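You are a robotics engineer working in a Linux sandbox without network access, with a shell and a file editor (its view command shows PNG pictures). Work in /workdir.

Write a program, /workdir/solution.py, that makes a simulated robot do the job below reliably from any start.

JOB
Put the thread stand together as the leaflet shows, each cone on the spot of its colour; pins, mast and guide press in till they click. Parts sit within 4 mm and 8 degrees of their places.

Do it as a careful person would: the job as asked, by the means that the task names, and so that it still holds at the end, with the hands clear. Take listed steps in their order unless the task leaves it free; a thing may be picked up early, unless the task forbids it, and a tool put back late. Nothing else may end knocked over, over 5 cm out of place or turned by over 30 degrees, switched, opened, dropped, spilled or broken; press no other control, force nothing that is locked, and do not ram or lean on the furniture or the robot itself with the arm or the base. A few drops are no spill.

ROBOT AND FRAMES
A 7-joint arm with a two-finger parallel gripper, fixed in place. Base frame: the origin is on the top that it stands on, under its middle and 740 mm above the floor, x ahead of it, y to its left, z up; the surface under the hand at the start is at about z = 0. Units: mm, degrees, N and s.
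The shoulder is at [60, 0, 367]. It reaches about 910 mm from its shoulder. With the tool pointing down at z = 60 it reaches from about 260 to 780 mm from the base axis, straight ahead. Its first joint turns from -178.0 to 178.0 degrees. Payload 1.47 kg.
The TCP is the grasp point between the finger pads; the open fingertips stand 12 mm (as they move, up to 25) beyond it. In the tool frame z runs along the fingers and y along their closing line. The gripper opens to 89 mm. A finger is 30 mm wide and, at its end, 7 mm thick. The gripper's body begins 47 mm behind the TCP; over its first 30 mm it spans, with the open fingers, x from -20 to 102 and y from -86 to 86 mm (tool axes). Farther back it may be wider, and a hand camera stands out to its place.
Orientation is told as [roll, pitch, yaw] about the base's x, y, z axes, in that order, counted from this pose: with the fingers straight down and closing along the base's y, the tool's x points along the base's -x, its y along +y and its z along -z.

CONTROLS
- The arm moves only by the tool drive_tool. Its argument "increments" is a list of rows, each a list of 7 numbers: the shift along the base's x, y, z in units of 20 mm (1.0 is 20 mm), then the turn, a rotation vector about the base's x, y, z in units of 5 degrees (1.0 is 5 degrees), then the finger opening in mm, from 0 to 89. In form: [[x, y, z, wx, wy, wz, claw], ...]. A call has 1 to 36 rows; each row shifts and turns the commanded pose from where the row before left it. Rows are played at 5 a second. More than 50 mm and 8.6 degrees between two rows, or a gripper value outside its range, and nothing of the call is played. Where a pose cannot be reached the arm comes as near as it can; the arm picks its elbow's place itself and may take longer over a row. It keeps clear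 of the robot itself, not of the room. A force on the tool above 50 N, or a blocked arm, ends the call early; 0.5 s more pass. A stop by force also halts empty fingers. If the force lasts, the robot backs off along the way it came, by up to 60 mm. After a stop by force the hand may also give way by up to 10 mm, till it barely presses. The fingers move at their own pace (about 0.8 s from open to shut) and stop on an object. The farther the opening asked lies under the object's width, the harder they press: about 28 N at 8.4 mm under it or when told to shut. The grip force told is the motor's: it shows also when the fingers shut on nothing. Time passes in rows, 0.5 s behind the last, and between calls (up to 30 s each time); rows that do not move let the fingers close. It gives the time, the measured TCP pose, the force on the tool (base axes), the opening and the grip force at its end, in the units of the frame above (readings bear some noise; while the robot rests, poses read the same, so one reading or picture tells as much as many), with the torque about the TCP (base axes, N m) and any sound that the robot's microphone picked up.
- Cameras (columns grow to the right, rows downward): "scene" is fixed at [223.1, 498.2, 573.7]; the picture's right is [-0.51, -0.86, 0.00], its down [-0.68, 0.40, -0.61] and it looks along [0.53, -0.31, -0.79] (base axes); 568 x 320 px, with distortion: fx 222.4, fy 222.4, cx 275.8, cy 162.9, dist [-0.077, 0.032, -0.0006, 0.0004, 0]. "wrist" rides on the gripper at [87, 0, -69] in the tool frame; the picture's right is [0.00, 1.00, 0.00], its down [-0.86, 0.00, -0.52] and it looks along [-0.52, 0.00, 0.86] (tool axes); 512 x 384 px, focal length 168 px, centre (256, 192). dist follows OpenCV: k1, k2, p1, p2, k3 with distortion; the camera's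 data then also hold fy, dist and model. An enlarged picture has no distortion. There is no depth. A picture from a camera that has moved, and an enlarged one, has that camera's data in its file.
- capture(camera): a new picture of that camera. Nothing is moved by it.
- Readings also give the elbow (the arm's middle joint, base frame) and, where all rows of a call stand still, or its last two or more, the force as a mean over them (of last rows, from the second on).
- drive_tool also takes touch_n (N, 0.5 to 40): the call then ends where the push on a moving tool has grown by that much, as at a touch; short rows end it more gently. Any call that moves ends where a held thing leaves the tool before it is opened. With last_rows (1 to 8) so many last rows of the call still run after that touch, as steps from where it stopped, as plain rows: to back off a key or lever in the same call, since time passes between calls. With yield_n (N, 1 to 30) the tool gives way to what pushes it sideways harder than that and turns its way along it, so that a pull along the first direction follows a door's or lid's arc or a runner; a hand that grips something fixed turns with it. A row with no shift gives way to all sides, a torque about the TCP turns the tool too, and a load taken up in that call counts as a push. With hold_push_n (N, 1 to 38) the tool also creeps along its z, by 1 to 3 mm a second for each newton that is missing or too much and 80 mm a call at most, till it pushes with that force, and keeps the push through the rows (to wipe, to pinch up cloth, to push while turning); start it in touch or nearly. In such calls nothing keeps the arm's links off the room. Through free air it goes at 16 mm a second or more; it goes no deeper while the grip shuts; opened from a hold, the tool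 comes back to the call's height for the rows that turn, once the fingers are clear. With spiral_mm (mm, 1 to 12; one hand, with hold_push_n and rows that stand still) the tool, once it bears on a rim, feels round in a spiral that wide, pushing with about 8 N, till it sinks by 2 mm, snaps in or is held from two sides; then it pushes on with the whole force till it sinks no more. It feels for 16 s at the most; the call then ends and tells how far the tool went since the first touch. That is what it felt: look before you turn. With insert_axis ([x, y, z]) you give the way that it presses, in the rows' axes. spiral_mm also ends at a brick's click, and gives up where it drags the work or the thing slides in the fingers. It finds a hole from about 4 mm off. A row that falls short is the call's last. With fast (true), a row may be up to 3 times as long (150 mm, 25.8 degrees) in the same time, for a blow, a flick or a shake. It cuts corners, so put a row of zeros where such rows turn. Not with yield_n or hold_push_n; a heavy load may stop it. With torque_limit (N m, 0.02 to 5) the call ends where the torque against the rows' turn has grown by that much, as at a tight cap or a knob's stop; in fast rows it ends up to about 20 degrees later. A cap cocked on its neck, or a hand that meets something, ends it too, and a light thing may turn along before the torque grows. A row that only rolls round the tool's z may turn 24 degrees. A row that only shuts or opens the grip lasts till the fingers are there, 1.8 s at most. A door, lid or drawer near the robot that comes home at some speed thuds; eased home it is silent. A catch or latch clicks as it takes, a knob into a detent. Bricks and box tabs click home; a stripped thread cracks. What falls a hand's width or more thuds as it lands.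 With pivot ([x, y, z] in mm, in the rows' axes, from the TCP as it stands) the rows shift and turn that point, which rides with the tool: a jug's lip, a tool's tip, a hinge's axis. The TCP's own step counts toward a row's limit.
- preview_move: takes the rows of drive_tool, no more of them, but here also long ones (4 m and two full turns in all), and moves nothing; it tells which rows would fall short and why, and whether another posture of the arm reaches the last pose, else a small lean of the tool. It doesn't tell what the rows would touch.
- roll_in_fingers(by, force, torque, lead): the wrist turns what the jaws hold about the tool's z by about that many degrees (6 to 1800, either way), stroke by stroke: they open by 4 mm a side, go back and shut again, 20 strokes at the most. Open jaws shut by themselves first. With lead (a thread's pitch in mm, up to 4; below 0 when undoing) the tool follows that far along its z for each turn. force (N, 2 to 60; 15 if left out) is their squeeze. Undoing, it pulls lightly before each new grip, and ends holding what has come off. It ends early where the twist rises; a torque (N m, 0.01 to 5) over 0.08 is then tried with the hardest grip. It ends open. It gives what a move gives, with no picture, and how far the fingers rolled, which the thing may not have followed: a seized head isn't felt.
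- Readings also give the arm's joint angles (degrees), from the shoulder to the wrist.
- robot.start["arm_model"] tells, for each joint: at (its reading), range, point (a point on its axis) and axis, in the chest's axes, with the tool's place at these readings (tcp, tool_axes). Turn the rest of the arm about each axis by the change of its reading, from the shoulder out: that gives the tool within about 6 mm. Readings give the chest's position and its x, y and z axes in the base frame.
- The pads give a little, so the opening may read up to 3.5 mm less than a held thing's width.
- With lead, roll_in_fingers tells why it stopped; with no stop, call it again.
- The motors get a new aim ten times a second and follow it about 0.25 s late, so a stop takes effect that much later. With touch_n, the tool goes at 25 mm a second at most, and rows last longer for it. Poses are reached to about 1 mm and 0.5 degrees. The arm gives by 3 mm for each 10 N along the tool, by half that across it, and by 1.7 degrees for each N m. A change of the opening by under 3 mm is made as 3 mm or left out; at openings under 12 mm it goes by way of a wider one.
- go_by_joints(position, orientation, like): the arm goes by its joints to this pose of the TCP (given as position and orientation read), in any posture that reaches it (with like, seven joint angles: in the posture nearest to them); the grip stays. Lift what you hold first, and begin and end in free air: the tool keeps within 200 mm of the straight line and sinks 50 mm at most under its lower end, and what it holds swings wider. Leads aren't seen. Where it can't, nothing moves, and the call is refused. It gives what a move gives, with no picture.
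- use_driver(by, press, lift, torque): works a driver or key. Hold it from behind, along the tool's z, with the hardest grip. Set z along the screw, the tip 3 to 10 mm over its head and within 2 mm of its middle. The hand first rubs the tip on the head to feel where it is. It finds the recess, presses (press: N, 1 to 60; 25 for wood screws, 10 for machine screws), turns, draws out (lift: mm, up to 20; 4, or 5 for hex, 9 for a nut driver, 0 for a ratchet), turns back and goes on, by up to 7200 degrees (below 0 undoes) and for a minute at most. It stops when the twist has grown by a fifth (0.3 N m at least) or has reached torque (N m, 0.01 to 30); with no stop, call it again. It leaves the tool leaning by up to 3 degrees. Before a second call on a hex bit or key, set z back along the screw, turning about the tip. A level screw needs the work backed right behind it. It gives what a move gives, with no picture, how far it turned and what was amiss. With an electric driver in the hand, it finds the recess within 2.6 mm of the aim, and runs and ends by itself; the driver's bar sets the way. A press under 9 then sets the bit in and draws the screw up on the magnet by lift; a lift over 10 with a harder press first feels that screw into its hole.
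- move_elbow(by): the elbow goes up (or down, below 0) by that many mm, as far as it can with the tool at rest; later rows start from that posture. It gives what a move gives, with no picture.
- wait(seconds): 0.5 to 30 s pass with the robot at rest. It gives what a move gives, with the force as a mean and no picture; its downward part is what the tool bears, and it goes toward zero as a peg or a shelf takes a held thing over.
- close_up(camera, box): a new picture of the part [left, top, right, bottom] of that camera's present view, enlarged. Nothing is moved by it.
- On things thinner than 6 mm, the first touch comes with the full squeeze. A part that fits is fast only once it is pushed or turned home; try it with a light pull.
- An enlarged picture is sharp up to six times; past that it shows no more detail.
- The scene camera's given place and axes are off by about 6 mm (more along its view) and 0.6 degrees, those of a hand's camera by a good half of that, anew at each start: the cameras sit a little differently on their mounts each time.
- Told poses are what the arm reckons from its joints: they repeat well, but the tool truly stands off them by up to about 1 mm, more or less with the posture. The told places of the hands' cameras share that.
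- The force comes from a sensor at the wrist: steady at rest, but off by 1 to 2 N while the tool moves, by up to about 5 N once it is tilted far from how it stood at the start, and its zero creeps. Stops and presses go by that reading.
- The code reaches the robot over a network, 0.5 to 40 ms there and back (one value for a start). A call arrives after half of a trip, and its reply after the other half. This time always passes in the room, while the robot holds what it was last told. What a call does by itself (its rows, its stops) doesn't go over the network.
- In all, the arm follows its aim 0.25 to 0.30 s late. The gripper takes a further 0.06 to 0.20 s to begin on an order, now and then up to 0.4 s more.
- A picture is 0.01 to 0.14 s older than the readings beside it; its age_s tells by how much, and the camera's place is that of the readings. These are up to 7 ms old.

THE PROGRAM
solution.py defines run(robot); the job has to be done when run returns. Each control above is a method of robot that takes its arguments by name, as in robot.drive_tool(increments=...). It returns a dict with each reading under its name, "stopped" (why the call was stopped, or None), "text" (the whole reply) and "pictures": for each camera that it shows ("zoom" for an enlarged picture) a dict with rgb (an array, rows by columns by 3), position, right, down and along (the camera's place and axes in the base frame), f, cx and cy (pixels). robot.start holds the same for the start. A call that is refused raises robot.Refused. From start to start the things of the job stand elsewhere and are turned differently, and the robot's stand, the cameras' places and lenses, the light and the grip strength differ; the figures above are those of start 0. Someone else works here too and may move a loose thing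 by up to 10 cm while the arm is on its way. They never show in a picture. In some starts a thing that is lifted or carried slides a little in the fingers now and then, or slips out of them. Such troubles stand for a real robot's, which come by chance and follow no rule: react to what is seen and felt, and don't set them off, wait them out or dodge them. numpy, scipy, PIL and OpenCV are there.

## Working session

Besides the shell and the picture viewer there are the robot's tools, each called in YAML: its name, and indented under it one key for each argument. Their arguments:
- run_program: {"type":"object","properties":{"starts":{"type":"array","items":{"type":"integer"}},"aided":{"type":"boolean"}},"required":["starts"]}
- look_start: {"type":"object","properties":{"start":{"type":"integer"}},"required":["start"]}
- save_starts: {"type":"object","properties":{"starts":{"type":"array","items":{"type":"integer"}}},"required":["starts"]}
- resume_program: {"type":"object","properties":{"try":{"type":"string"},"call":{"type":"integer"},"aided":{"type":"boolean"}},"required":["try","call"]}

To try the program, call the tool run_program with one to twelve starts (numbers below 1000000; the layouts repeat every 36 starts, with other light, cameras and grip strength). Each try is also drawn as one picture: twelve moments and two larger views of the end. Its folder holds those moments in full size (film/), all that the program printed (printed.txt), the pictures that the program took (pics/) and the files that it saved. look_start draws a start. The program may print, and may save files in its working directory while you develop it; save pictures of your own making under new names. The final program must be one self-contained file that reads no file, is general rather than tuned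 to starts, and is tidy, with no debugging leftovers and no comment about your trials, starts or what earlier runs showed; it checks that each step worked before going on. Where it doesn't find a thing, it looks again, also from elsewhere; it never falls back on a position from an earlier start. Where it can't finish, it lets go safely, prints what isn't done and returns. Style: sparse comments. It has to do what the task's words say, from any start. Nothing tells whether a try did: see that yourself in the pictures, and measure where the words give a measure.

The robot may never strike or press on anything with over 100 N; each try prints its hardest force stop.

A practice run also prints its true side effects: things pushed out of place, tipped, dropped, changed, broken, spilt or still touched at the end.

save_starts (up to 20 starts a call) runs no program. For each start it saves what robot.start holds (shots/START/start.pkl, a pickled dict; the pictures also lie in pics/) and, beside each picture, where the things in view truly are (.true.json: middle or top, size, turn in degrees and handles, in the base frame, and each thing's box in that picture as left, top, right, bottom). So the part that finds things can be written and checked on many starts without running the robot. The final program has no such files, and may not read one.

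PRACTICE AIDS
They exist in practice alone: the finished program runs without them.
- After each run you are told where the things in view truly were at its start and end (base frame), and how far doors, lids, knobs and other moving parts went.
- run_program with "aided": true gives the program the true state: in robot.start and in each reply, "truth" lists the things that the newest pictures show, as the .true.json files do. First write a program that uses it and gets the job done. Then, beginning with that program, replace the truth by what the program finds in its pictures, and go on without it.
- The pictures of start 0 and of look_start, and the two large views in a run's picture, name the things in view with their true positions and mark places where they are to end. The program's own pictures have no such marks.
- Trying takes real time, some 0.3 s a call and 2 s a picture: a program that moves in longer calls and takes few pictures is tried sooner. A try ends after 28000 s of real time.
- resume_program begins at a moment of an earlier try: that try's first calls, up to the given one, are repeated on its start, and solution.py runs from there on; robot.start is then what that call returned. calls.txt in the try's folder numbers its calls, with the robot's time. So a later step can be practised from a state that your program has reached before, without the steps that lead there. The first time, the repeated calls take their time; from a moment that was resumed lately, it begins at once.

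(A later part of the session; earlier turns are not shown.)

```bash
cd /workdir; cat dev/src/1_geom.py dev/src/2_arm.py
```

```text
"""Assembles the thread stand: pins, mast, cone holders, cones, guide."""
from contextlib import suppress
from functools import lru_cache, partial
from itertools import product

import cv2
import numpy as np
from scipy import ndimage
from scipy.spatial import ConvexHull
from scipy.spatial.transform import Rotation


class Unfinished(Exception):
    """The job cannot be done."""


class Setback(Exception):
    """A step did not work; it may be tried again."""


class NoWay(Setback):
    """A move cannot be made; nothing has moved."""


class Lost(Setback):
    """A thing is not where it was thought to be."""


# ---------------------------------------------------------------- frames

DOWN = np.diag([1.0, -1.0, -1.0, 1.0])


def shift(x=0.0, y=0.0, z=0.0):
    T = np.eye(4)
    T[:3, 3] = x, y, z
    return T


def turn(axis, degrees):
    i, j = {"x": (1, 2), "y": (2, 0), "z": (0, 1)}[axis]
    c, s = np.cos(np.radians(degrees)), np.sin(np.radians(degrees))
    T = np.eye(4)
    T[i, i], T[i, j], T[j, i], T[j, j] = c, -s, s, c
    return T


def nudge(v):
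    """The pose of three shifts (mm) and a rotation vector (degrees)."""
    T = shift(*v[:3])
    T[:3, :3] = cv2.Rodrigues(np.radians(np.asarray(v[3:6], float)))[0]
    return T


def aimed(yaw, lean=0.0, roll=0.0):
    """Fingers down, camera side towards yaw, fingers leaning towards that side."""
    return turn("z", yaw) @ turn("x", roll) @ turn("y", -lean) @ DOWN


def apply(T, points):
    return np.asarray(points) @ np.swapaxes(T[..., :3, :3], -1, -2) + (
        T[..., None, :3, 3] if T.ndim > 2 else T[:3, 3])


def inverse(T):
    return np.linalg.inv(T)


def wrap(degrees):
    return (degrees + 180.0) % 360.0 - 180.0


def bearing(v):
    return np.degrees(np.arctan2(v[..., 1], v[..., 0]))


def step_between(A, B):
    """Shift and rotation vector, in base axes, that take pose A to pose B."""
    spin = Rotation.from_matrix(B[:3, :3] @ A[:3, :3].T).as_rotvec(degrees=True)
    return B[:3, 3] - A[:3, 3], spin


def apart(A, B):
    return np.linalg.norm(A[:3, 3] - B[:3, 3])


def line(A, B, mm=10.0, degrees=4.0):
    move, spin = step_between(A, B)
    n = int(max(1, np.ceil(np.linalg.norm(move) / mm), np.ceil(np.linalg.norm(spin) / degrees)))
    share = np.linspace(0, 1, n + 1)[:, None]
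    path = np.tile(np.eye(4), (n + 1, 1, 1))
    path[:, :3, :3] = Rotation.from_rotvec(share * spin, degrees=True).as_matrix() @ A[:3, :3]
    path[:, :3, 3] = A[:3, 3] + share * move
    return path


# ---------------------------------------------------------------- shapes

class Piece:
    """A convex piece; its tone tells how it stands out in a picture."""

    def __init__(self, corners, tone=None, solid=True):
        hull = ConvexHull(np.asarray(corners, float))
        self.corners = hull.points[hull.vertices]
        self.planes = np.unique(hull.equations.round(3), axis=0)
        self.faces = hull.points[hull.simplices]
        self.tone, self.solid = tone, solid


def ring(radius, z, x=0.0, n=36):
    a = np.linspace(0, 2 * np.pi, n, endpoint=False)
    return np.c_[x + radius * np.cos(a), radius * np.sin(a), np.full(n, z)]


def lathe(profile, x=0.0, n=36):
    return np.vstack([ring(r, z, x, n) for r, z in profile])


def box(xs, ys, zs):
    return np.array([(x, y, z) for x in xs for y in ys for z in zs], float)


def slab(half_x, half_y, *zs):
    return box((-half_x, half_x), (-half_y, half_y), zs)


def rounded(xs, half_y, radius, z):
    middles = box((xs[0] + radius, xs[1] - radius), (radius - half_y, half_y - radius), (0,))
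    return np.vstack([ring(radius, z, n=12) + m for m in middles])


def mark(radius, z, tone, x=0.0):
    return Piece(lathe([(radius, z), (radius, z + 0.05)], x, 48), tone, solid=False)


def skin(pieces, spacing):
    """Points spread over the surfaces of the pieces."""
    points = [p.corners for p in pieces if p.solid]
    for a, b, c in np.concatenate([p.faces for p in pieces if p.solid]):
        n = int(max(np.linalg.norm(b - a), np.linalg.norm(c - a), np.linalg.norm(c - b)) * 2 / spacing) + 1
        i, j = np.nonzero(np.add.outer(np.arange(n + 1), np.arange(n + 1)) <= n)
        points.append(a + np.outer(i, b - a) / n + np.outer(j, c - a) / n)
    points = np.vstack(points)
    return points[np.unique(np.floor(points / spacing), axis=0, return_index=True)[1]]


BASE_TOP = 21.2
BOARD_TOP = 22.0
SPOT_X = {"red": 64.0, "blue": -64.0}
PEG = 12.5
HEIGHT = {"pin": 95.0, "mast": 203.0, "holder": 45.0, "red": 100.0, "blue": 100.0, "guide": 22.0}


def cone_shape(colour):
    return [Piece(lathe([(24, 0), (24, 5)], n=24)),
            Piece(lathe([(24, 5), (27.6, 7.6), (19.7, 90), (11.7, 92.8)]), colour),
            Piece(lathe([(11.7, 92.8), (10.7, 100)]), "pale"),
            mark(7.8, 100, "hole")]


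def guide_shape():
    pieces = [Piece(slab(10.95, 12.9, 0.1, 21.3), "dark")]
    for side in (-1, 1):
        rod = lathe([(1.65, 11 * side), (1.65, 56 * side)], n=8)
        pieces += [Piece(apply(shift(z=17.4) @ turn("y", 90), rod), "metal"),
                   Piece(lathe([(7.4, 15.9), (8.55, 17.4), (7.4, 18.9)], 64.1 * side, 8), "metal")]
    return pieces


def base_shape():
    def oval(*zs):
        return np.vstack([ring(52, z, x, 48) for z in zs for x in SPOT_X.values()])
    pieces = [Piece(oval(0, BASE_TOP - 0.8)), Piece(oval(BASE_TOP - 0.8, BASE_TOP - 0.7), "pale", solid=False)]
    for colour, x in SPOT_X.items():
        pieces += [mark(35.9, BASE_TOP, colour, x), mark(8.1, BASE_TOP - 0.05, "pale", x)]
    return pieces


LEAFLET_FACE = np.array([(x, y, z) for x in (-210, 210) for y, z in ((0, 4.6), (146.5, 256))], float)

SHAPES = {
    "base": base_shape(),
    "pin": [Piece(lathe([(3.5, 0), (4.9, 1.5), (4.9, 13)], n=24), "mirror"),
            Piece(lathe([(7.5, 13), (7.5, 14.8)], n=24)),
            mark(7.3, 15, "metal"),
            Piece(lathe([(5, 15), (5, 93), (3.1, 95)], n=24), "mirror"),
            mark(3.1, 95, "pale")],
    "mast": [Piece(np.vstack([slab(4.5, 6.5, 0), slab(6, 8, 1.5, 13)]), "mirror"),
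             Piece(slab(8.2, 10.2, 13, 19.5), "dark"),
             Piece(np.vstack([slab(6, 8, 19.5, 201.9), slab(4.9, 6.9, 203)]), "mirror"),
             Piece(slab(4.9, 6.9, 203, 203.05), "pale", solid=False)],
    "holder": [Piece(lathe([(29, 0), (29, 4)]), "dark"),
               Piece(lathe([(19.1, 4), (14, 43)]), "dark"),
               Piece(lathe([(14, 43), (11.5, 45)])),
               mark(5.4, 45, "hole")],
    "red": cone_shape("red"),
    "blue": cone_shape("blue"),
    "guide": guide_shape(),
    "board": [Piece(slab(85, 40, 0, BOARD_TOP), "mirror")],
    "leaflet": [Piece(np.vstack([LEAFLET_FACE, LEAFLET_FACE + (0, 2, 0)]), "pale"),
                Piece(box((-210, 210), (0, 193), (0, 4))), Piece(box((-210, 210), (148, 193), (240, 265)))],
    "wall": [Piece(box((-1500, 1500), (190, 400), (0, 1500)))],
    "stand": [Piece(box((-140, 142), (-132, 215), (72, 101))),
              Piece(lathe([(128, 0), (128, 72)], n=16)),
              Piece(lathe([(64, 101), (52, 260), (62, 420)], 60, 16)),
              Piece(lathe([(30, 101), (30, 1200)], n=12) + (-95, 160, 0))],
}


def fingertip(opening):
    """How far the fingertips stand beyond the TCP."""
    return np.sqrt(58.0 ** 2 - (opening / 2 - 7.5) ** 2) - 33.0


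@lru_cache(None)
def hand_shape(opening):
    pieces = [Piece(np.vstack([rounded((-21, 30), 44, 8, -46), rounded((-23, 31), 51, 10, -56),
                               rounded((-28, 34), 51, 14, -95), rounded((-37, 37), 45, 24, -150)])),
              Piece(box((-55, -25), (-16, 16), (-118, -81))),
              Piece(lathe([(38, -150), (38, -190)], n=16)),
              Piece(box((-10, 10), (-53, 53), (-179, -157))),
              Piece(np.vstack([box((33,), (-5, 5), (-130, -114)), box((84,), (-5, 5), (-98, -84))])),
              Piece(apply(shift(93, 0, -81) @ turn("y", -31), slab(13, 13, -13, 12)))]
    gap, tip = opening / 2, fingertip(opening)
    knuckle = np.interp(opening, (0, 10, 45, 89), (53, 57, 72, 87))
    back = np.interp(opening, (0, 10, 45, 89), (-42, -44, -52, -70))
    for side in (-1, 1):
        parts = [box((-16, 16), (gap, gap + 7), (tip - 40, tip)),
                 box((-9, 9), (gap + 7, gap + 13), (tip - 42, tip - 10)),
                 np.vstack([box((-15, 15), (gap + 5, gap + 19), (tip - 52, tip - 40)),
                            box((-15, 15), (13, 27), (-62,))]),
                 np.vstack([box((-11, 11), (gap + 17,), (tip - 42,)), box((-7, 7), (knuckle,), (back - 4, back + 5)),
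                            box((-7, 7), (40,), (back - 22,))])]
        pieces += [Piece(p * (1, side, 1)) for p in parts]
    return pieces


@lru_cache(None)
def hand_skin(opening):
    return skin(hand_shape(opening), 8.0)


@lru_cache(None)
def hand_corners(opening):
    points = hand_skin(opening)
    return points[ConvexHull(points).vertices]


@lru_cache(None)
def part_skin(kind):
    return skin(SHAPES[kind], 7.0)


class Thing:
    """Its pose is None while it is lost. A part that sits in a carrier has its seat there."""

    def __init__(self, kind, pose=None, riders=()):
        self.kind, self.pose, self.was = kind, pose, None
        self.carrier = self.seat = None
        self.fast, self.hints, self.missed_at = False, [], []
        self.pieces = SHAPES[kind] + [Piece(apply(rider.seat, piece.corners), piece.tone, piece.solid)
                                      for rider in riders for piece in rider.pieces]

    @property
    def middle(self):
        return apply(self.pose, (0, 0, HEIGHT.get(self.kind, 2 * BASE_TOP) / 2))

    @property
    def upright(self):
        return self.pose[2, 2] > 0.94


def resting(kind, pose, level=0.0):
    """The pose, moved up or down till the thing touches the level."""
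    return shift(z=level - apply(pose, part_skin(kind))[:, 2].min()) @ pose


def halo(thing):
    """The room that a loose thing may take up if it has been moved unseen."""
    around = Thing(thing.kind, shift(*thing.middle[:2]))
    around.pieces = [Piece(lathe([(125, 0), (125, 2 * thing.middle[2])], n=12))]
    return around


def clearance(points, things, radius=0.0, far=None):
    """For each row of points, the least room to the things and the table; with far, to the things alone."""
    flat = points.reshape(-1, 3).astype(np.float32)
    room = np.minimum(60 + radius, flat[:, 2] + 12) if far is None else np.full(len(flat), far, np.float32)
    reach = (far or 40) + radius
    x, y, z = np.ascontiguousarray(flat.T)
    for thing in things:
        for piece in thing.pieces:
            if not piece.solid:
                continue
            corners = apply(thing.pose, piece.corners)
            low, high = corners.min(0) - reach, corners.max(0) + reach
            near = np.flatnonzero((z < high[2]) & (x > low[0]) & (x < high[0]) & (y > low[1]) & (y < high[1]))
            planes = (piece.planes @ inverse(thing.pose)).astype(np.float32)
            for part in np.array_split(near, len(near) // 50000 + 1):
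                room[part] = np.minimum(room[part], (planes[:, :3] @ flat[part].T + planes[:, 3:]).max(0))
    return room.reshape(points.shape[:-1]).min(-1) - radius


# ---------------------------------------------------------------- arm

class Arm:
    """The arm's joints, for postures with the elbow up."""

    def __init__(self, start):
        model, chest = start["arm_model"], np.array(start["chest position"], float)
        self.at = np.array(model["at"], float)
        self.range = np.array(model["range"], float)
        self.points = np.array(model["point"], float) + chest
        self.axes = np.array(model["axis"], float)
        self.axes /= np.linalg.norm(self.axes, axis=1)[:, None]
        self.tool = shift(*(np.array(model["tcp"]) + chest))
        self.tool[:3, :3] = Rotation.from_matrix(np.transpose(model["tool_axes"])).as_matrix()
        self.hub = self.points[0] * (1, 1, 0)

    def chain(self, joints):
        R, t = np.tile(np.eye(3), (len(joints), 1, 1)), np.zeros((len(joints), 3))
        points, axes = [], []
        for point, axis, angle in zip(self.points, self.axes, np.radians(joints - self.at).T):
            points.append(R @ point + t)
            axes.append(R @ axis)
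            K = np.cross(np.eye(3), axis)
            R = R @ (np.eye(3) + np.sin(angle)[:, None, None] * K + (1 - np.cos(angle))[:, None, None] * (K @ K))
            t = points[-1] - R @ point
        return np.stack(points, 1), np.stack(axes, 1), R @ self.tool[:3, :3], R @ self.tool[:3, 3] + t

    def solve(self, poses):
        """Joint angles for the poses, and how many degrees they keep from trouble."""
        joints = np.tile([0.0, 0, 0, 115, 0, 65, 0], (len(poses), 1))
        joints[:, 0] = bearing(poses[:, :3, 3] - 150 * poses[:, :3, 2] - self.hub)
        joints[:, 6] = wrap(joints[:, 0] - bearing(poses[:, :3, 1]) - 90)
        free = [0, 1, 3, 4, 5, 6]
        for damping in np.geomspace(2000, 5, 22):
            points, axes, R, tcp = self.chain(joints)
            error = np.c_[poses[:, :3, 3] - tcp, 150 * np.cross(R, poses[:, :3, :3], axis=1).sum(2)]
            J = np.concatenate([np.cross(axes, tcp[:, None] - points), 300 * axes], 2)[:, free]
            step = np.linalg.solve(J @ J.swapaxes(1, 2) + damping * np.eye(6), J @ error[..., None])[..., 0]
            joints[:, free] += np.degrees(step * np.minimum(1, 0.35 / (abs(step).max(1) + 1e-9))[:, None])
        joints[:, 6] = wrap(joints[:, 6])
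        spare = np.minimum(joints - self.range[:, 0], self.range[:, 1] - joints).min(1)
        spare = np.minimum.reduce([spare, joints[:, 3] - 3, joints[:, 5] - 5, 120 - abs(joints[:, 4])])
        return joints, np.where(np.linalg.norm(error, axis=1) < 1.0, spare, -99.0)

    def links(self, poses, joints):
        """Middles of balls of 50 mm radius that fill the wrist and the forearm."""
        points = self.chain(joints)[0]
        elbow, wrist = points[:, 3], points[:, 4]
        flange = poses[:, :3, 3] - 245 * poses[:, :3, 2]
        return np.stack([flange, (flange + wrist) / 2] +
                        [wrist + s * (elbow - wrist) for s in (0, 0.15, 0.3, 0.45, 0.6)], 1)

    def polar(self, pose):
        """Bearing, radius, height, yaw against the bearing, lean and roll of a tool pose."""
        p = pose[:3, 3] - self.hub
        yaw, roll, lean = Rotation.from_matrix((pose @ DOWN)[:3, :3]).as_euler("ZXY", degrees=True)
        return np.array([bearing(p), np.hypot(p[0], p[1]), p[2], wrap(yaw - bearing(p)), -lean, roll])

    def pose(self, polar):
        around, radius, height, yaw, lean, roll = polar
        return shift(*self.hub) @ turn("z", around) @ shift(radius, 0, height) @ aimed(yaw, lean, roll)

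    def sweep(self, a, b):
        """Tool poses from one set of polar values to another."""
        change = abs(b - a)
        length = np.linalg.norm([np.radians(change[0]) * max(a[1], b[1]), change[1], change[2]])
        n = int(max(1, length / 12, (abs(b[0] + b[3] - a[0] - a[3]) + change[4] + change[5]) / 3.5)) + 1
        return np.array([self.pose(a + (b - a) * s) for s in np.linspace(0, 1, n + 1)])


class Hand:
    """Sends moves to the robot and keeps its newest readings."""

    def __init__(self, robot):
        self.robot, self.reply = robot, robot.start
        self.opening = 89.0
        self.held = self.hold = self.grasp = None
        self.clicked = False

    @property
    def pose(self):
        T = shift(*self.reply["position"])
        T[:3, :3] = Rotation.from_euler("xyz", self.reply["orientation"], degrees=True).as_matrix()
        return T @ turn("y", 180)

    @property
    def force(self):
        return np.array(self.reply["ft_force"], float)

    @property
    def width(self):
        return float(self.reply["width"])

    def take(self, reply):
        self.reply = reply
        heard = [row for row in reply["text"].splitlines() if row.startswith("heard")]
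        self.clicked |= any("snap" in row or "click" in row for row in heard)
        if self.held is not None:
            self.held.pose = self.pose @ self.hold
            if self.width < 2 or "left the tool" in (reply["stopped"] or ""):
                part, self.held = self.held, None
                raise Lost(part)
        return reply

    def rows(self, path, mm, degrees):
        rows, last = [], self.pose
        for i, pose in enumerate(path):
            if i + 1 < len(path):
                move, spin = step_between(last, path[i + 1])
                if np.linalg.norm(move) <= mm and np.linalg.norm(spin) <= degrees:
                    continue
            move, spin = step_between(last, pose)
            n = int(max(np.linalg.norm(move) / (mm + 5), np.linalg.norm(spin) / (degrees + 0.4))) + 1
            rows += [[*(move / 20 / n), *(spin / 5 / n), self.opening]] * n
            last = pose
        return rows

    def drive(self, rows, **options):
        """Plays the rows; False if a touch or a force ended them."""
        for i in range(0, len(rows), 36):
            reply = self.take(self.robot.drive_tool(increments=rows[i:i + 36], **options))
            if reply["stopped"]:
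                return False
        return True

    def follow(self, path):
        if max(np.linalg.norm(step_between(self.pose, pose)) for pose in path) < 1.5:
            return
        if not self.drive(self.rows(path, 36, 8)) or apart(self.pose, path[-1]) > 8:
            raise Setback("the arm did not get through")

    def feel(self, goal, touch=4.0, mm=4.0):
        """Goes straight to the goal; False if it touched something first."""
        return self.drive(self.rows(line(self.pose, goal, mm / 2, 1), mm, 3), touch_n=touch)

    def step(self, move, spin=(0, 0, 0), **options):
        n = int(max(np.linalg.norm(move) / 15, np.linalg.norm(spin) / 5)) + 1
        return self.drive([[*np.divide(move, 20 * n), *np.divide(spin, 5 * n), self.opening]] * n, **options)

    def settle(self, goal, point=(0, 0, 0)):
        """Takes out what is left between the goal and the pose, as it shows at a point of the tool."""
        for _ in range(3):
            move, spin = step_between(self.pose, goal)
            miss = apply(goal, point) - apply(self.pose, point)
            if np.linalg.norm(spin) > 0.6:
                self.step(move, spin)
            elif np.linalg.norm(miss[:2]) > 0.45 or abs(miss[2]) > 1:
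                self.step(miss)

    def grip(self, opening):
        if abs(opening - self.opening) > 0.5:
            self.opening = float(opening)
            self.drive([[0.0] * 6 + [self.opening]] * 2)

    def rest(self):
        self.take(self.robot.wait(seconds=0.5))

    def possible(self, path):
        for size in (1, 1.5, 2.5, 4):
            rows = self.rows(path, 60 * size, 15 * size)
            if len(rows) <= 36:
                break
        try:
            return "would fall short" not in self.robot.preview_move(increments=rows)["text"]
        except self.robot.Refused:
            return True

    def change_posture(self, pose, joints):
        angles = Rotation.from_matrix((pose @ turn("y", 180))[:3, :3]).as_euler("xyz", degrees=True)
        try:
            self.take(self.robot.go_by_joints(position=pose[:3, 3].tolist(), orientation=angles.tolist(),
                                              like=joints.tolist()))
        except self.robot.Refused:
            return False
        return not self.reply["stopped"]
```

```bash
cd /workdir; cat dev/src/3_plan.py
```

```text
# ---------------------------------------------------------------- planning

ROUND = ("pin", "holder", "red", "blue")
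RODS = ("pin", "mast")
# Per part: the height on its axis that is gripped from above, and how far beyond the TCP that lies.
TOP_GRIP = {"pin": (66, 6), "mast": (174, 6), "holder": (23, 17), "red": (68, 14), "blue": (68, 14), "guide": (12, 16)}
# From the side: heights, best first, and how far the fingertips' leading corner passes the axis.
SIDE_GRIP = {"pin": ((60, 75, 45, 85, 32), (4.2,)), "mast": ((105, 130, 80, 155, 180, 55), (8, 5.2)),
             "holder": ((27, 34), (15, 10)), "red": ((52, 70, 35), (18, 12)), "blue": ((52, 70, 35), (18, 12))}
# Openings to come with and to let go with, and the widths that tell of a good grip.
OPEN = {"pin": 30, "mast": 36, "holder": 60, "red": 72, "blue": 72, "guide": 52}
LOOSE = {"pin": 24, "mast": 30, "holder": 46, "red": 58, "blue": 58, "guide": 42}
WIDTH = {"pin": (6, 16), "mast": (8, 22), "holder": (22, 40), "red": (33, 56), "blue": (33, 56), "guide": (18, 29)}
# How far a part is lowered onto its seat.
STROKE = {"pin": PEG, "mast": PEG, "holder": 83.0, "red": 78.0, "blue": 78.0, "guide": 16.5}
# Tilts at which a part may be let go on the table, with their costs.
LAYINGS = {"pin": {92: 0}, "mast": {90: 0}, "holder": {0: 0, 20: 2, 35: 5, 111: 25},
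           "red": {0: 0, 8: 3, 95.5: 25}, "blue": {0: 0, 8: 3, 95.5: 25}, "guide": {0: 0, 15: 3, 90: 25, 105: 28}}
STANDOFF = 65.0
LIFT = 20.0


def tilted(kind, degrees):
    """The part on the table at the origin, tilted the way that it falls over."""
    pose = turn("x" if kind == "guide" else "y", degrees) @ shift(z=-HEIGHT[kind] / 2)
    return resting(kind, pose)


def opening_for(part):
    """A lying rod is come at with the fingers nearly shut."""
    return OPEN[part.kind] - (10 if part.kind in RODS and not part.upright else 0)


class Grasp:
    """The tool's pose in the part's frame as it holds and as it comes, and where along its z it touches."""

    def __init__(self, height, spin, lean, reach, cost, roll=0, firm=True):
        self.hold = shift(z=height) @ aimed(spin, lean) @ shift(z=-reach)
        self.come = self.hold @ shift(z=reach - abs(roll) / 4) @ turn("x", roll) @ shift(z=-reach)
        self.height, self.spin, self.lean, self.reach, self.cost, self.firm = height, spin, lean, reach, cost, firm


@lru_cache(None)
def grasps(kind):
    """Ways to hold a part; the firm ones are good enough for putting it on its seat."""
    found = []
    spins = range(0, 360, 10 if kind in ROUND else 90 if kind == "mast" else 180)
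    height, reach = TOP_GRIP[kind]
    for lean, spin, roll in product(range(-40, 41, 10), spins, (0, -7, 7, -13, 13) if kind == "guide" else (0,)):
        lift = max(0, 16 * abs(np.sin(np.radians(lean))) - 2) if kind in ("guide", "holder") else 0
        cost = (abs(lean) + 2 * abs(roll)) * (0.15 if kind in ("holder", "red", "blue") else 0.3)
        found.append(Grasp(height + lift, spin, lean, reach, cost, roll))
    if kind == "guide":
        return found + [Grasp(17.4, spin, lean, fingertip(22) + 3.5, 8 + abs(abs(lean) - 90) / 40, firm=False)
                        for spin in (90, 270) for lean in range(-180, 180, 10) if abs(lean) > 40]
    heights, depths = SIDE_GRIP[kind]
    for (i, height), (j, depth), lean, spin in product(enumerate(heights), enumerate(depths), range(-130, 131, 10), spins):
        if abs(lean) > 40:
            cos, sin = abs(np.cos(np.radians(lean))), abs(np.sin(np.radians(lean)))
            reach = fingertip(WIDTH[kind][1]) - (depth - 15 * cos) / sin
            found.append(Grasp(height, spin, lean, reach, 8 + 0.8 * i + j + 8 * cos * (kind in RODS), firm=kind in RODS))
    return found


class Planner:
    def __init__(self, arm, things):
        self.arm, self.things = arm, things
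        self.table = None

    def others(self, *skipped):
        return [t for t in self.things if t.pose is not None and t not in skipped]

    def room(self, poses, opening, things, joints=None):
        room = clearance(apply(poses, hand_skin(int(opening))), things)
        if joints is not None:
            room = np.minimum(room, clearance(self.arm.links(poses, joints), things, 50.0) + 5)
        return room

    def price(self, poses, opening, things, *offsets):
        """How ill each tool pose suits, with the poses on its way in; inf where it won't do."""
        cost = np.where((poses[:, 2, 2] < 0.1) & (abs(poses[:, 2, 1]) < 0.4), 0, np.inf)
        for stage in (poses, *offsets):
            good = np.flatnonzero(np.isfinite(cost))
            cost[good[apply(stage[good], hand_corners(int(opening)))[..., 2].min(1) < 0.6]] = np.inf
            good = np.flatnonzero(np.isfinite(cost))
            if not len(good):
                break
            joints, spare = self.arm.solve(stage[good])
            room = np.zeros(len(good))
            if (spare >= 3).any():
                room[spare >= 3] = self.room(stage[good][spare >= 3], opening, things, joints[spare >= 3])
            strain = 0.5 * np.maximum(0, 12.5 - room) + 0.02 * np.maximum(0, 40 - room) + \
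                0.15 * np.maximum(0, 18 - spare) + abs(joints[:, 6]) / 400
            cost[good] = np.where(room > 3, np.maximum(cost[good], strain), np.inf)
        return cost

    def passable(self, path, opening, things, margin, load=None):
        joints, spare = self.arm.solve(path)
        if spare.min() < 1 or abs(np.diff(joints, axis=0)).max() > 35:
            return False
        if load is not None and clearance(load, things).min() < margin:
            return False
        return self.room(path, opening, things, joints).min() >= margin

    def route(self, start, goal, opening, part=None, hold=None):
        """Three legs from start to goal: up, across as low as is safe, and down; None if there is no way."""
        arm, things = self.arm, self.others(part)
        wide = things + [halo(t) for t in things if t.kind in HEIGHT and t.carrier is None]
        carried = None if part is None else apply(hold, part_skin(part.kind))

        def passable(path, margin, among=things, sag=0.0):
            load = None if part is None else apply(path, carried) - (0, 0, sag)
            return self.passable(path, opening, among, margin, load)

        def way_up(end, height, margin):
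            for inward, share in [(0, 0), (25, 0), (60, 0), (40, 1), (110, 0), (90, 1), (170, 0), (170, 1)]:
                out = np.sign(450 - end[1]) * inward * np.eye(6)[1]
                top = end + out
                top[2] = height
                leg = np.concatenate([arm.sweep(end, end + share * out), arm.sweep(end + share * out, top)])
                if passable(leg, margin):
                    return top, leg

        a, b = arm.polar(start), arm.polar(goal)
        ends = self.room(np.array([start, goal]), opening, things)
        if part is not None:
            ends = np.minimum(ends, clearance(apply(np.array([start, goal]), carried), things))
        if apart(start, goal) < 70 and passable(arm.sweep(a, b), min(10, ends.min() - 2)):
            return start[None], arm.sweep(a, b), goal[None]
        for height in np.arange(max(a[2], b[2]), 520, 30):
            up, down = (way_up(end, height, min(room - 1.5, 4)) for end, room in zip((a, b), ends))
            if up is None or down is None:
                continue
            via = (up[0] + down[0]) / 2
            for radius, lean in product((via[1], np.clip(via[1], 340, 520), 420), {via[4], np.clip(via[4], -20, 20)}):
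                via[1], via[4] = radius, lean
                across = np.concatenate([arm.sweep(up[0], via), arm.sweep(via, down[0])])
                if passable(across, 18, wide, 20):
                    return up[1], across, down[1][::-1]
        return None

    def seatings(self, part, hold, seat):
        """Tool poses that put the part, held like this, on its seat: poses, costs, and how far above them to come."""
        stroke = STROKE[part.kind]
        poses = np.array([seat @ turn("z", spin) @ hold for spin in np.arange(0, 360, 7.5 if part.kind in ROUND else 180)])
        below = [t for t in self.others(part) if t.carrier is not None and part.kind != "holder"
                 and np.linalg.norm(t.pose[:2, 3] - seat[:2, 3]) < 10]
        stages = [shift(z=up) @ poses for up in (stroke / 2, stroke + 20)] + [poses @ shift(z=-30)]
        return poses, self.price(poses, LOOSE[part.kind], self.others(part, *below), *stages), stroke + 40

    def free_spots(self, part):
        """A few roomy places on the table."""
        spots = box(np.arange(-100, 800, 30), np.arange(-700, 700, 30), (20,))
        inside = (np.c_[spots[:, :2], np.ones(len(spots))] @ self.table.T).max(1) < -HEIGHT[part.kind] / 3
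        spots = spots[inside]
        merit = clearance(spots[:, None], self.others(part), 0, 150) - abs(np.linalg.norm(spots - self.arm.hub, axis=1) - 460) / 4
        chosen = []
        while len(chosen) < 4:
            chosen.append(shift(*spots[merit.argmax(), :2]))
            merit[np.linalg.norm(spots - spots[merit.argmax()], axis=1) < 70] -= 1000
        return chosen

    def layings(self, part, hold, spots):
        """As seatings, for setting the part down on the table."""
        if part.kind != "guide":
            hold = turn("z", -90 - bearing(hold[:3, 1])) @ hold
        places = [(spot @ turn("z", yaw) @ tilted(part.kind, side * tilt), cost + i / 2)
                  for tilt, cost in LAYINGS[part.kind].items() for side in ((1, -1) if tilt else (1,))
                  for i, spot in enumerate(spots) for yaw in range(0, 360, 30)]
        poses, costs = map(np.array, zip(*places))
        room = clearance(apply(poses, part_skin(part.kind)), self.others(part))
        poses = shift(z=1) @ poses @ hold
        costs = costs + self.price(poses, LOOSE[part.kind], self.others(part), poses @ shift(z=-STANDOFF))
        return poses, np.where(room > 10, costs, np.inf), 50

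    def transfers(self, part, placings, firm):
        """Ways to take the part and put it somewhere, best first: the grasp and the tool's pose above that place."""
        ways = [way for way in grasps(part.kind) if way.firm or not firm]
        picks = part.pose @ np.array([way.come for way in ways])
        costs = self.price(picks, opening_for(part), self.others(part), picks @ shift(z=-STANDOFF / 2),
                           picks @ shift(z=-STANDOFF), shift(z=LIFT) @ picks)
        costs += np.array([way.cost for way in ways]) + (0 if part.upright else 15) * abs(picks[:, 2, 1])
        options, known = [], {}
        for i in np.argsort(costs)[:np.isfinite(costs).sum()]:
            if len(options) >= 12 and costs[i] > sorted(o[0] for o in options)[11]:
                break
            way = ways[i]
            key = (way.height, way.lean, way.reach, part.kind in ROUND or way.spin)
            if key not in known:
                known[key] = placings(way.hold)
            puts, prices, above = known[key]
            for j in np.argsort(prices)[:min(3, np.isfinite(prices).sum())]:
                travel = abs(self.arm.polar(picks[i])[3] - self.arm.polar(puts[j])[3])
                options.append((costs[i] + prices[j] + travel / 400, way, shift(z=above) @ puts[j]))
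        return [option[1:] for option in sorted(options, key=lambda option: option[0])]
```

```bash
cd /workdir; cat dev/src/4_eye.py dev/src/5_find.py
```

```text
# ---------------------------------------------------------------- pictures

CAMERA = shift(87, 0, -69) @ turn("y", -31.15) @ turn("z", 90)
LENS = 1.005
FULL_CONTRAST = {"red": 0.3, "blue": 0.4, "dark": 0.35, "hole": 0.3, "pale": 0.35, "metal": 0.3, "mirror": 0.2}


def tone_of(rgb, tone):
    """How much the colours look like the tone, on a logarithmic scale."""
    r, g, b = np.moveaxis(np.log(np.maximum(rgb, 0) + 8), -1, 0)
    if tone == "red":
        return r - g
    if tone == "blue":
        return b - r
    if tone == "dark":
        return 0.5 * np.minimum(b - r, 0.1) - (r + g + b) / 3
    if tone == "hole":
        return -(r + g + b) / 3
    least = np.minimum(np.minimum(r, g), b)
    return least - 0.7 * (np.maximum(np.maximum(r, g), b) - least)


def lookup(image, pixels):
    flat = (pixels.reshape(-1, pixels.shape[-2], 2) - 0.5).astype(np.float32)
    values = cv2.remap(image, flat, None, cv2.INTER_LINEAR, borderMode=cv2.BORDER_REPLICATE)
    return values.reshape(pixels.shape[:-1] + image.shape[2:])


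def blocks(piece, pose, eye, rays, margin, reach=1.0):
    """Which of the rays from the eye meet the piece, grown by the margin, within their reach."""
    planes = piece.planes @ inverse(pose)
    slope = rays @ planes[:, :3].T
    slope[abs(slope) < 1e-9] = 1e-9
    at = -(planes[:, :3] @ eye + planes[:, 3] - margin) / slope
    enter = np.where(slope < 0, at, 0).max(1)
    return enter < np.where(slope > 0, at, np.inf).min(1).clip(max=reach)


class View:
    """A picture of the wrist camera, and the hand as it was in it."""

    def __init__(self, picture, tool, opening, mount):
        self.told = shift(*picture["position"])
        axes = np.c_[picture["right"], picture["down"], picture["along"]]
        self.told[:3, :3] = Rotation.from_matrix(axes).as_matrix()
        self.f, self.centre = LENS * picture["f"], np.array([picture["cx"], picture["cy"]], float)
        self.rgb = cv2.GaussianBlur(np.asarray(picture["rgb"], np.float32), (0, 0), 0.7)
        self.size = np.array(self.rgb.shape[1::-1])
        self.tool, self.opening, self.mount = tool, int(opening), mount
        self.tones, self.before = {}, None

    @property
    def camera(self):
        return self.told @ self.mount

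    def tone(self, tone):
        if tone not in self.tones:
            self.tones[tone] = tone_of(self.rgb, tone)
        return self.tones[tone]

    def project(self, points, camera=None):
        p = apply(inverse(self.camera if camera is None else camera), points)
        return self.centre + self.f * p[..., :2] / np.maximum(p[..., 2:], 1.0)

    def scale(self, point):
        """Pixels per millimetre at the point."""
        return self.f / max(apply(inverse(self.camera), point)[2], 20.0)

    def within(self, pixels, border=3):
        return ((pixels > border) & (pixels < self.size - border)).all(-1)

    def paint(self, image, corners, value):
        corners = corners[apply(inverse(self.camera), corners)[:, 2] > 10]
        if len(corners) > 2:
            pixels = np.clip(self.project(corners) - 0.5, -30000, 30000).round().astype(np.int32)
            cv2.fillConvexPoly(image, cv2.convexHull(pixels), value)

    def novelty(self):
        """How much each pixel differs from the earlier picture from this place."""
        grid = np.dstack(np.meshgrid(*map(np.arange, self.size))) + 0.5
        rays = np.dstack([(grid - self.centre) / self.f, np.ones(grid.shape[:2])]) @ self.camera[:3, :3].T
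        ground = self.camera[:3, 3] + rays * self.camera[2, 3] / np.maximum(-rays[..., 2:], 0.05)
        old, new = np.log(lookup(self.before.rgb, self.before.project(ground)) + 8), np.log(self.rgb + 8)
        old += np.median(new - old, axis=(0, 1))
        near = np.ones((3, 3), np.uint8)
        change = np.maximum(new - cv2.dilate(old, near), cv2.erode(old, near) - new).max(2)
        return np.clip(5 * change - 0.3, 0, 1)

    def hand_mask(self):
        if "hand" not in self.tones:
            mask = np.zeros(self.rgb.shape[:2], np.uint8)
            pieces = hand_shape(self.opening)
            for piece in pieces[:1] + pieces[6:]:
                self.paint(mask, apply(self.tool, piece.corners), 1)
            grow = self.f * (0.05 if np.allclose(self.mount, np.eye(4)) else 0.017)
            self.tones["hand"] = (cv2.distanceTransform(1 - mask, cv2.DIST_L2, 3) < grow).astype(np.float32)
        return self.tones["hand"]

    def outline(self, thing, pose, others=()):
        """Visible points on the outlines of the thing's pieces: tone, points, outward normals, half width."""
        eye, found = self.camera[:3, 3], []
        for piece in thing.pieces:
            if piece.tone is None:
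                continue
            pixels = self.project(apply(pose, piece.corners))
            hull = cv2.convexHull(pixels.astype(np.float32), returnPoints=False)[:, 0]
            sides = pixels[np.roll(hull, -1)] - pixels[hull]
            lengths = np.linalg.norm(sides, axis=1) + 1e-9
            ends = np.cumsum(lengths)
            n = int(np.clip(ends[-1] / 3, 12, 90))
            along = (np.arange(n) + 0.5) * ends[-1] / n
            k = np.searchsorted(ends, along)
            share = (1 - (ends[k] - along) / lengths[k])[:, None]
            points = piece.corners[hull[k]] * (1 - share) + piece.corners[np.roll(hull, -1)[k]] * share
            normals = sides[k, ::-1] * (1, -1) / lengths[k, None]
            world = apply(pose, points)
            at = self.project(world)
            keep = self.within(at) & (lookup(self.hand_mask(), at) < 0.5)
            if not keep.any():
                continue
            beside = np.c_[(at + 1.5 * normals - self.centre) / self.f, np.ones(n)] @ self.camera[:3, :3].T
            for other in thing.pieces:
                if other is not piece and other.solid:
                    keep &= ~blocks(other, pose, eye, world - eye, -0.25)
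                    if other.tone in (piece.tone, None) and piece.solid:
                        keep &= ~blocks(other, pose, eye, beside, 0.0, np.inf)
            for other in others:
                for block in other.pieces:
                    if block.solid:
                        keep &= ~blocks(block, other.pose, eye, world - eye, 1.5 if other.kind in HEIGHT else -2.0)
            if keep.any():
                half = cv2.contourArea(pixels[hull].astype(np.float32)) / ends[-1]
                lying = piece.tone == "mirror" and pose[2, 2] < 0.7
                found.append(("metal" if lying else piece.tone, points[keep], normals[keep], half))
        return found

    def shows(self, thing, others):
        """Whether enough of the thing would be in sight to tell if it is there."""
        points = [apply(thing.pose, outline[1]) for outline in self.outline(thing, thing.pose, others)]
        return sum(map(len, points)) >= 35 and self.scale(thing.middle) > 0.33 and self.within(self.project(thing.middle))

    def contrast(self, tone, inside, outside):
        if tone in ("mirror", "metal"):
            a, b = np.log(lookup(self.rgb, inside) + 8), np.log(lookup(self.rgb, outside) + 8)
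            change = np.linalg.norm(a - b, axis=-1) / 1.7 - 0.03
        else:
            change = lookup(self.tone(tone), inside) - lookup(self.tone(tone), outside)
        return np.clip(change / FULL_CONTRAST[tone], 0, 1)

    def edges(self, tone, pixels, normals, reach):
        """How far along each normal the nearest fitting edge lies, and how clear it is."""
        steps = np.arange(-np.ceil(reach), np.ceil(reach) + 0.1, 0.5)
        at = pixels[:, None] + steps[:, None] * normals[:, None]
        n = normals[:, None]
        slope = np.linalg.norm(lookup(self.rgb, at + 0.7 * n) - lookup(self.rgb, at - 0.7 * n), axis=-1)
        clear = self.contrast(tone, at - 1.8 * n, at + 1.8 * n)
        peak = (slope[:, 1:-1] >= slope[:, :-2]) & (slope[:, 1:-1] >= slope[:, 2:])
        merit = (np.sqrt(slope) * clear * np.exp(-(steps / reach) ** 2))[:, 1:-1] * peak
        rows, k = np.arange(len(pixels)), merit.argmax(1) + 1
        a, b, c = slope[rows, k - 1], slope[rows, k], slope[rows, k + 1]
        return steps[k] + 0.25 * np.clip((c - a) / np.maximum(2 * b - a - c, 1e-6), -1, 1), clear[rows, k] * peak[rows, k - 1]


def pose_slopes(pose_of, values):
    """The pose at the values, and at a small step in each of them."""
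    return np.array([pose_of(values)] + [pose_of(values + step) for step in 0.01 * np.eye(len(values))])


def match(thing, views, spread, frame=None, others=(), whole=False):
    """Fits the thing's outlines to the views. Returns its pose and the share of the outline that was seen.

    spread tells how far it may be off: three shifts and three turns in the frame.
    With whole, the outlines of each tone have to show.
    """
    frame = shift(*thing.middle) if frame is None else frame
    free = np.flatnonzero(spread)
    start = inverse(frame) @ thing.pose

    def pose_of(values):
        change = np.zeros(6)
        change[free] = values * np.asarray(spread)[free]
        return frame @ nudge(change) @ start

    values = np.zeros(len(free))
    random = np.random.default_rng(0)
    for width, count in ((1.0, 1500), (0.3, 600), (0.1, 300)):
        tries = np.vstack([np.zeros(len(free)), random.normal(size=(count, len(free))) * width])
        poses = pose_slopes(pose_of, values)
        scores, total = np.zeros(len(tries)), 1e-9
        for view in views:
            probe = max(1.5, 0.3 * width * max(spread[:3]) * view.scale(thing.middle))
            for tone, points, normals, half in view.outline(thing, poses[0], others):
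                points, normals = points[::2], normals[::2]
                at = view.project(apply(poses, points))
                moved = at[0] + np.tensordot(tries, (at[1:] - at[0]) * 100, 1)
                weight = 0.3 if tone == "mirror" else 1.0
                scores += weight * view.contrast(tone, moved - min(probe, half) * normals, moved + probe * normals).sum(1)
                total += weight * len(points)
        values = values + tries[np.argmax(scores / total - 0.01 * ((values + tries) ** 2).sum(1))]
    for reach in (1.6, 1.0, 0.6, 0.6):
        poses = pose_slopes(pose_of, values)
        terms = [term for view in views for term in edge_terms(view, thing, poses, [view.camera] * len(poses), reach, others)]
        if not terms:
            return thing.pose, 0.0
        slopes, misses, weights, tones = map(np.concatenate, zip(*terms))
        change, misses = robust_step(slopes, misses, weights, values)
        values = values + change
    hits = (weights * (abs(misses) < 1.5))[tones != "mirror"]
    tones = tones[tones != "mirror"]
    shares = [0.25 + hits[tones == tone].mean() for tone in set(tones) - {"hole"}] if whole else []
    return pose_of(values), min([hits.sum() / max(len(hits), 20), *shares])


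def edge_terms(view, thing, poses, cameras, reach, others=()):
    """For each outline: slopes and misses (in units of the expected error), weights and tones."""
    scale = view.scale(apply(poses[0], (0, 0, HEIGHT.get(thing.kind, 0) / 2)))
    error = 0.45 + 0.12 * scale
    for tone, points, normals, _ in view.outline(thing, poses[0], others):
        at = np.array([view.project(apply(pose, points), camera) for pose, camera in zip(poses, cameras)])
        misses, clear = view.edges(tone, at[0], normals, 1.5 + reach * (1 + scale))
        slopes = ((at[1:] - at[0]) * normals).sum(-1).T * 100
        weights = np.clip(2 * clear - 0.3, 0, 1) * (0.4 if tone == "mirror" else 1.0)
        yield slopes / error, misses / error, weights, np.full(len(points), tone)


def robust_step(slopes, misses, weights, values):
    """Least squares that shrugs off stray edges and keeps the values near zero."""
    change = np.zeros(len(values))
    for soft in (6, 4, 2.5, 1.5, 1.2, 1.2):
        w = 0.1 * weights / (1 + ((misses - slopes @ change) / soft) ** 2) ** 2
        change = np.linalg.solve(slopes.T @ (slopes * w[:, None]) + np.eye(len(values)), slopes.T @ (w * misses) - values)
    return change, misses - slopes @ change


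def calibrate(base, views, mount):
    """Finds how the camera sits on the hand, from views of the base from several sides."""
    spread = np.array([3, 3, 5, 0.4, 0.4, 0.4, 10, 10, 0.15, 0, 0, 5])
    start, values = base.pose, np.zeros(12)

    def base_of(v):
        return start @ nudge(v[6:] * spread[6:])

    def mount_of(v):
        return nudge(v[:6] * spread[:6])

    for reach in (8, 5, 3, 1.5, 1.0, 0.6):
        mount[:] = mount_of(values)
        poses, mounts = pose_slopes(base_of, values), pose_slopes(mount_of, values)
        terms = [term for view in views for term in edge_terms(view, base, poses, view.told @ mounts, reach)]
        slopes, misses, weights, _ = map(np.concatenate, zip(*terms))
        change, misses = robust_step(slopes / max(1, reach / 2), misses / max(1, reach / 2), weights, values)
        values = values + change
    mount[:], base.pose = mount_of(values), base_of(values)
    return (weights * (abs(misses) < 1.5)).mean()


# ---------------------------------------------------------------- finding

CELL = 3.0


def axis_points(*heights):
    return box((0,), (0,), heights)


def leaflet_points(xs, ups):
    return np.array([(x, 0.51 * up, max(up, 0)) for x in xs for up in ups])


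# Per kind: a tone, how wide its patches are at most (0: any width; -1: it is absent), and points in them.
SIGNS = {
    "leaflet": [("pale", 0, leaflet_points(range(-200, 201, 50), (9,))),
                ("pale", -1, leaflet_points(range(-200, 201, 50), (-24,))),
                ("pale", 0, leaflet_points((-200, 200), (24, 48))),
                ("pale", -1, leaflet_points((-222, 222), (24, 48)))],
    "base": [*[(colour, 90, ring(22, BASE_TOP, x, 6)) for colour, x in SPOT_X.items()],
             ("pale", 130, box((0,), (-40, -22, 22, 40), (BASE_TOP,)))],
    "board": [("pale", 22, box((-60,), (0,), (24, 104, 104))), ("pale", 22, box((0,), (0,), (24, 104, 104))),
              ("pale", 45, box((60,), (0,), (212,)))],
    "holder": [("dark", 75, axis_points(12, 24, 36)), ("dark", 75, ring(22, 2, n=8))],
    "guide": [("dark", 45, box((-5, 5), (-6, 6), (12,))),
              ("pale", 14, box((-57, -44, -31, -20, 20, 31, 44, 57), (0,), (17.4,)))],
    "pin": [("new", 22, axis_points(*range(4, 95, 11)))],
    "mast": [("new", 36, axis_points(*range(26, 203, 19))), ("dark", 24, axis_points(16))],
    **{colour: [(colour, 75, axis_points(12, 30, 48, 66, 84)), (colour, 75, ring(16, 12, n=4))] for colour in SPOT_X},
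}
# The tilts at which a part may lie.
TILTS = {"pin": (92, 78, 104), "mast": (90, 83, 97), "holder": (111, 180), "red": (95.5,), "blue": (95.5,), "guide": (90, 180)}


def rests(kind, fallen):
    """The ways in which a thing may rest on the table, the base or the board."""
    poses = [] if kind in RODS else [np.eye(4)]
    if not fallen or kind not in TILTS:
        return poses
    poses += [tilted(kind, tilt) for tilt in TILTS[kind]]
    return poses + [shift(z=BASE_TOP) @ pose for pose in poses[:1 if kind in RODS else 2]]


class Chart:
    """What the views show at each place of a level field, at any height."""

    def __init__(self, views, known, middle=(330, 0), reach=(660, 860)):
        self.views, self.known = views, known
        self.corner = np.subtract(middle[:2], reach)
        self.size = tuple(int(2 * r / CELL) for r in reach)
        self.pictures, self.layers = {}, {}

    def standing_out(self, view, tone, width):
        """How clearly, from 0 to 1, each pixel belongs to a patch of the tone."""
        if tone == "new":
            pale = self.standing_out(view, "pale", width)
            return pale if view.before is None else (pale + view.novelty()) / 2
        if width <= 0:
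            usual = np.median([other.tone(tone)[::16, ::16] for other in self.views])
            level = np.clip(2 * (view.tone(tone) - usual) - 0.7, 0, 1)
            return level if width == 0 else 1 - level
        size = int(width * view.f / view.camera[2, 3]) | 1
        smooth = cv2.GaussianBlur(view.tone(tone), (0, 0), max(0.5, size / 40))
        ground = cv2.morphologyEx(smooth, cv2.MORPH_OPEN, np.ones((size, size), np.uint8), borderType=cv2.BORDER_REFLECT)
        return np.clip((smooth - ground) / FULL_CONTRAST[tone] / 2 - 0.15, 0, 1)

    def picture(self, view, tone, width, raised):
        """The patches and the free pixels: those that neither the hand nor a known thing fills."""
        key = (view, tone, width, raised)
        if key not in self.pictures:
            free = (view.hand_mask() < 0.5).astype(np.uint8)
            for thing in self.known:
                for piece in thing.pieces:
                    if not raised or thing.kind not in ("base", "board") or piece.tone == tone:
                        view.paint(free, apply(thing.pose, piece.corners), 0)
            free = cv2.erode(free, np.ones((5, 5), np.uint8))
            self.pictures[key] = np.dstack([self.standing_out(view, tone, width) * free, free]).astype(np.float32)
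        return self.pictures[key]

    def layer(self, tone, width, height):
        if (tone, width, height) not in self.layers:
            sums = np.zeros((*self.size[::-1], 2), np.float32)
            plane = np.array([[CELL, 0, self.corner[0]], [0, CELL, self.corner[1]], [0, 0, height], [0, 0, 1]])
            for view in self.views:
                lens = np.array([[view.f, 0, view.centre[0] - 0.5], [0, view.f, view.centre[1] - 0.5], [0, 0, 1]])
                sums += cv2.warpPerspective(self.picture(view, tone, width, height > BASE_TOP),
                                            lens @ inverse(view.camera)[:3] @ plane, self.size,
                                            flags=cv2.INTER_LINEAR | cv2.WARP_INVERSE_MAP)
            self.layers[tone, width, height] = sums[..., 0] / (sums[..., 1] + 0.7)
        return self.layers[tone, width, height]

    def scores(self, signs, pose):
        """How well the signs show, for the pose shifted to each place."""
        total = 0
        for tone, width, points in signs:
            some = 0
            for x, y, z in apply(pose, points):
                some = some + np.roll(self.layer(tone, width, 4 * round(z / 4)), (-round(y / CELL), -round(x / CELL)), (0, 1))
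            total = total + np.sqrt(some / len(points))
        return (total / len(signs)) ** 2

    def peaks(self, signs, rest, count):
        """The best few poses, with their scores, for a thing that rests like this."""
        points = apply(rest, np.vstack([sign[2] for sign in signs]))
        rest = shift(*-points[:, :2].mean(0)) @ rest
        span = np.ptp(points[:, :2], axis=0).max()
        yaws = np.linspace(0, 360, int(span / 2) if span > 50 else 1, endpoint=False)
        best, best_yaw = np.zeros((2, *self.size[::-1]), np.float32)
        for yaw in yaws:
            scores = self.scores(signs, turn("z", yaw) @ rest)
            best_yaw[scores > best] = yaw
            best = np.maximum(best, scores)
        best = cv2.GaussianBlur(best, (0, 0), 1.0)
        found = []
        for _ in range(count):
            j, i = np.unravel_index(best.argmax(), best.shape)
            found.append((best[j, i], shift(*self.corner + CELL * np.array([i, j])) @ turn("z", best_yaw[j, i]) @ rest))
            cv2.circle(best, (int(i), int(j)), int(max(40, span / 3) / CELL), 0, -1)
        return found


def views_of(thing, views, count=6):
    """The views that show the thing largest."""
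    showing = [view for view in views if view.within(view.project(thing.middle), -10)]
    return sorted(showing, key=lambda view: -view.scale(thing.middle))[:count]


def candidates(thing, chart, ways, riders=(), hints=()):
    """Poses that the thing may have, each with the share of its outline that shows, best first."""
    kind = thing.kind
    peaks = sorted((peak for way in ways for peak in chart.peaks(SIGNS[kind], way, 4)), key=lambda peak: -peak[0])
    peaks = [peak for peak in peaks[:2 + 2 * len(ways)] if peak[0] > max(0.15, 0.5 * peaks[0][0])]
    found = []
    for score, pose, hinted in [(0.6, pose, True) for pose in hints] + [(*peak, False) for peak in peaks]:
        guess, spin = Thing(kind, pose, riders), 0 if kind in ROUND else 3
        if hinted:
            frame, spread = pose, (1.5, 1.5, 4, 5, 5, spin)
        elif guess.upright:
            frame, spread = shift(*guess.middle), (8, 8, 0, 0, 0, spin)
        else:
            frame, spread = pose @ shift(z=HEIGHT[kind] / 2), (3, 3, 4, 4, 4, spin)
        pose, seen = match(guess, views_of(guess, chart.views), spread, frame, chart.known, whole=hinted)
        doubt = sum(apart(pose, place) < 15 for place in thing.missed_at)
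        found.append((seen * score ** 0.5 - 0.2 * doubt, seen, pose))
    return [one[1:] for one in sorted(found, key=lambda one: -one[0])]
```

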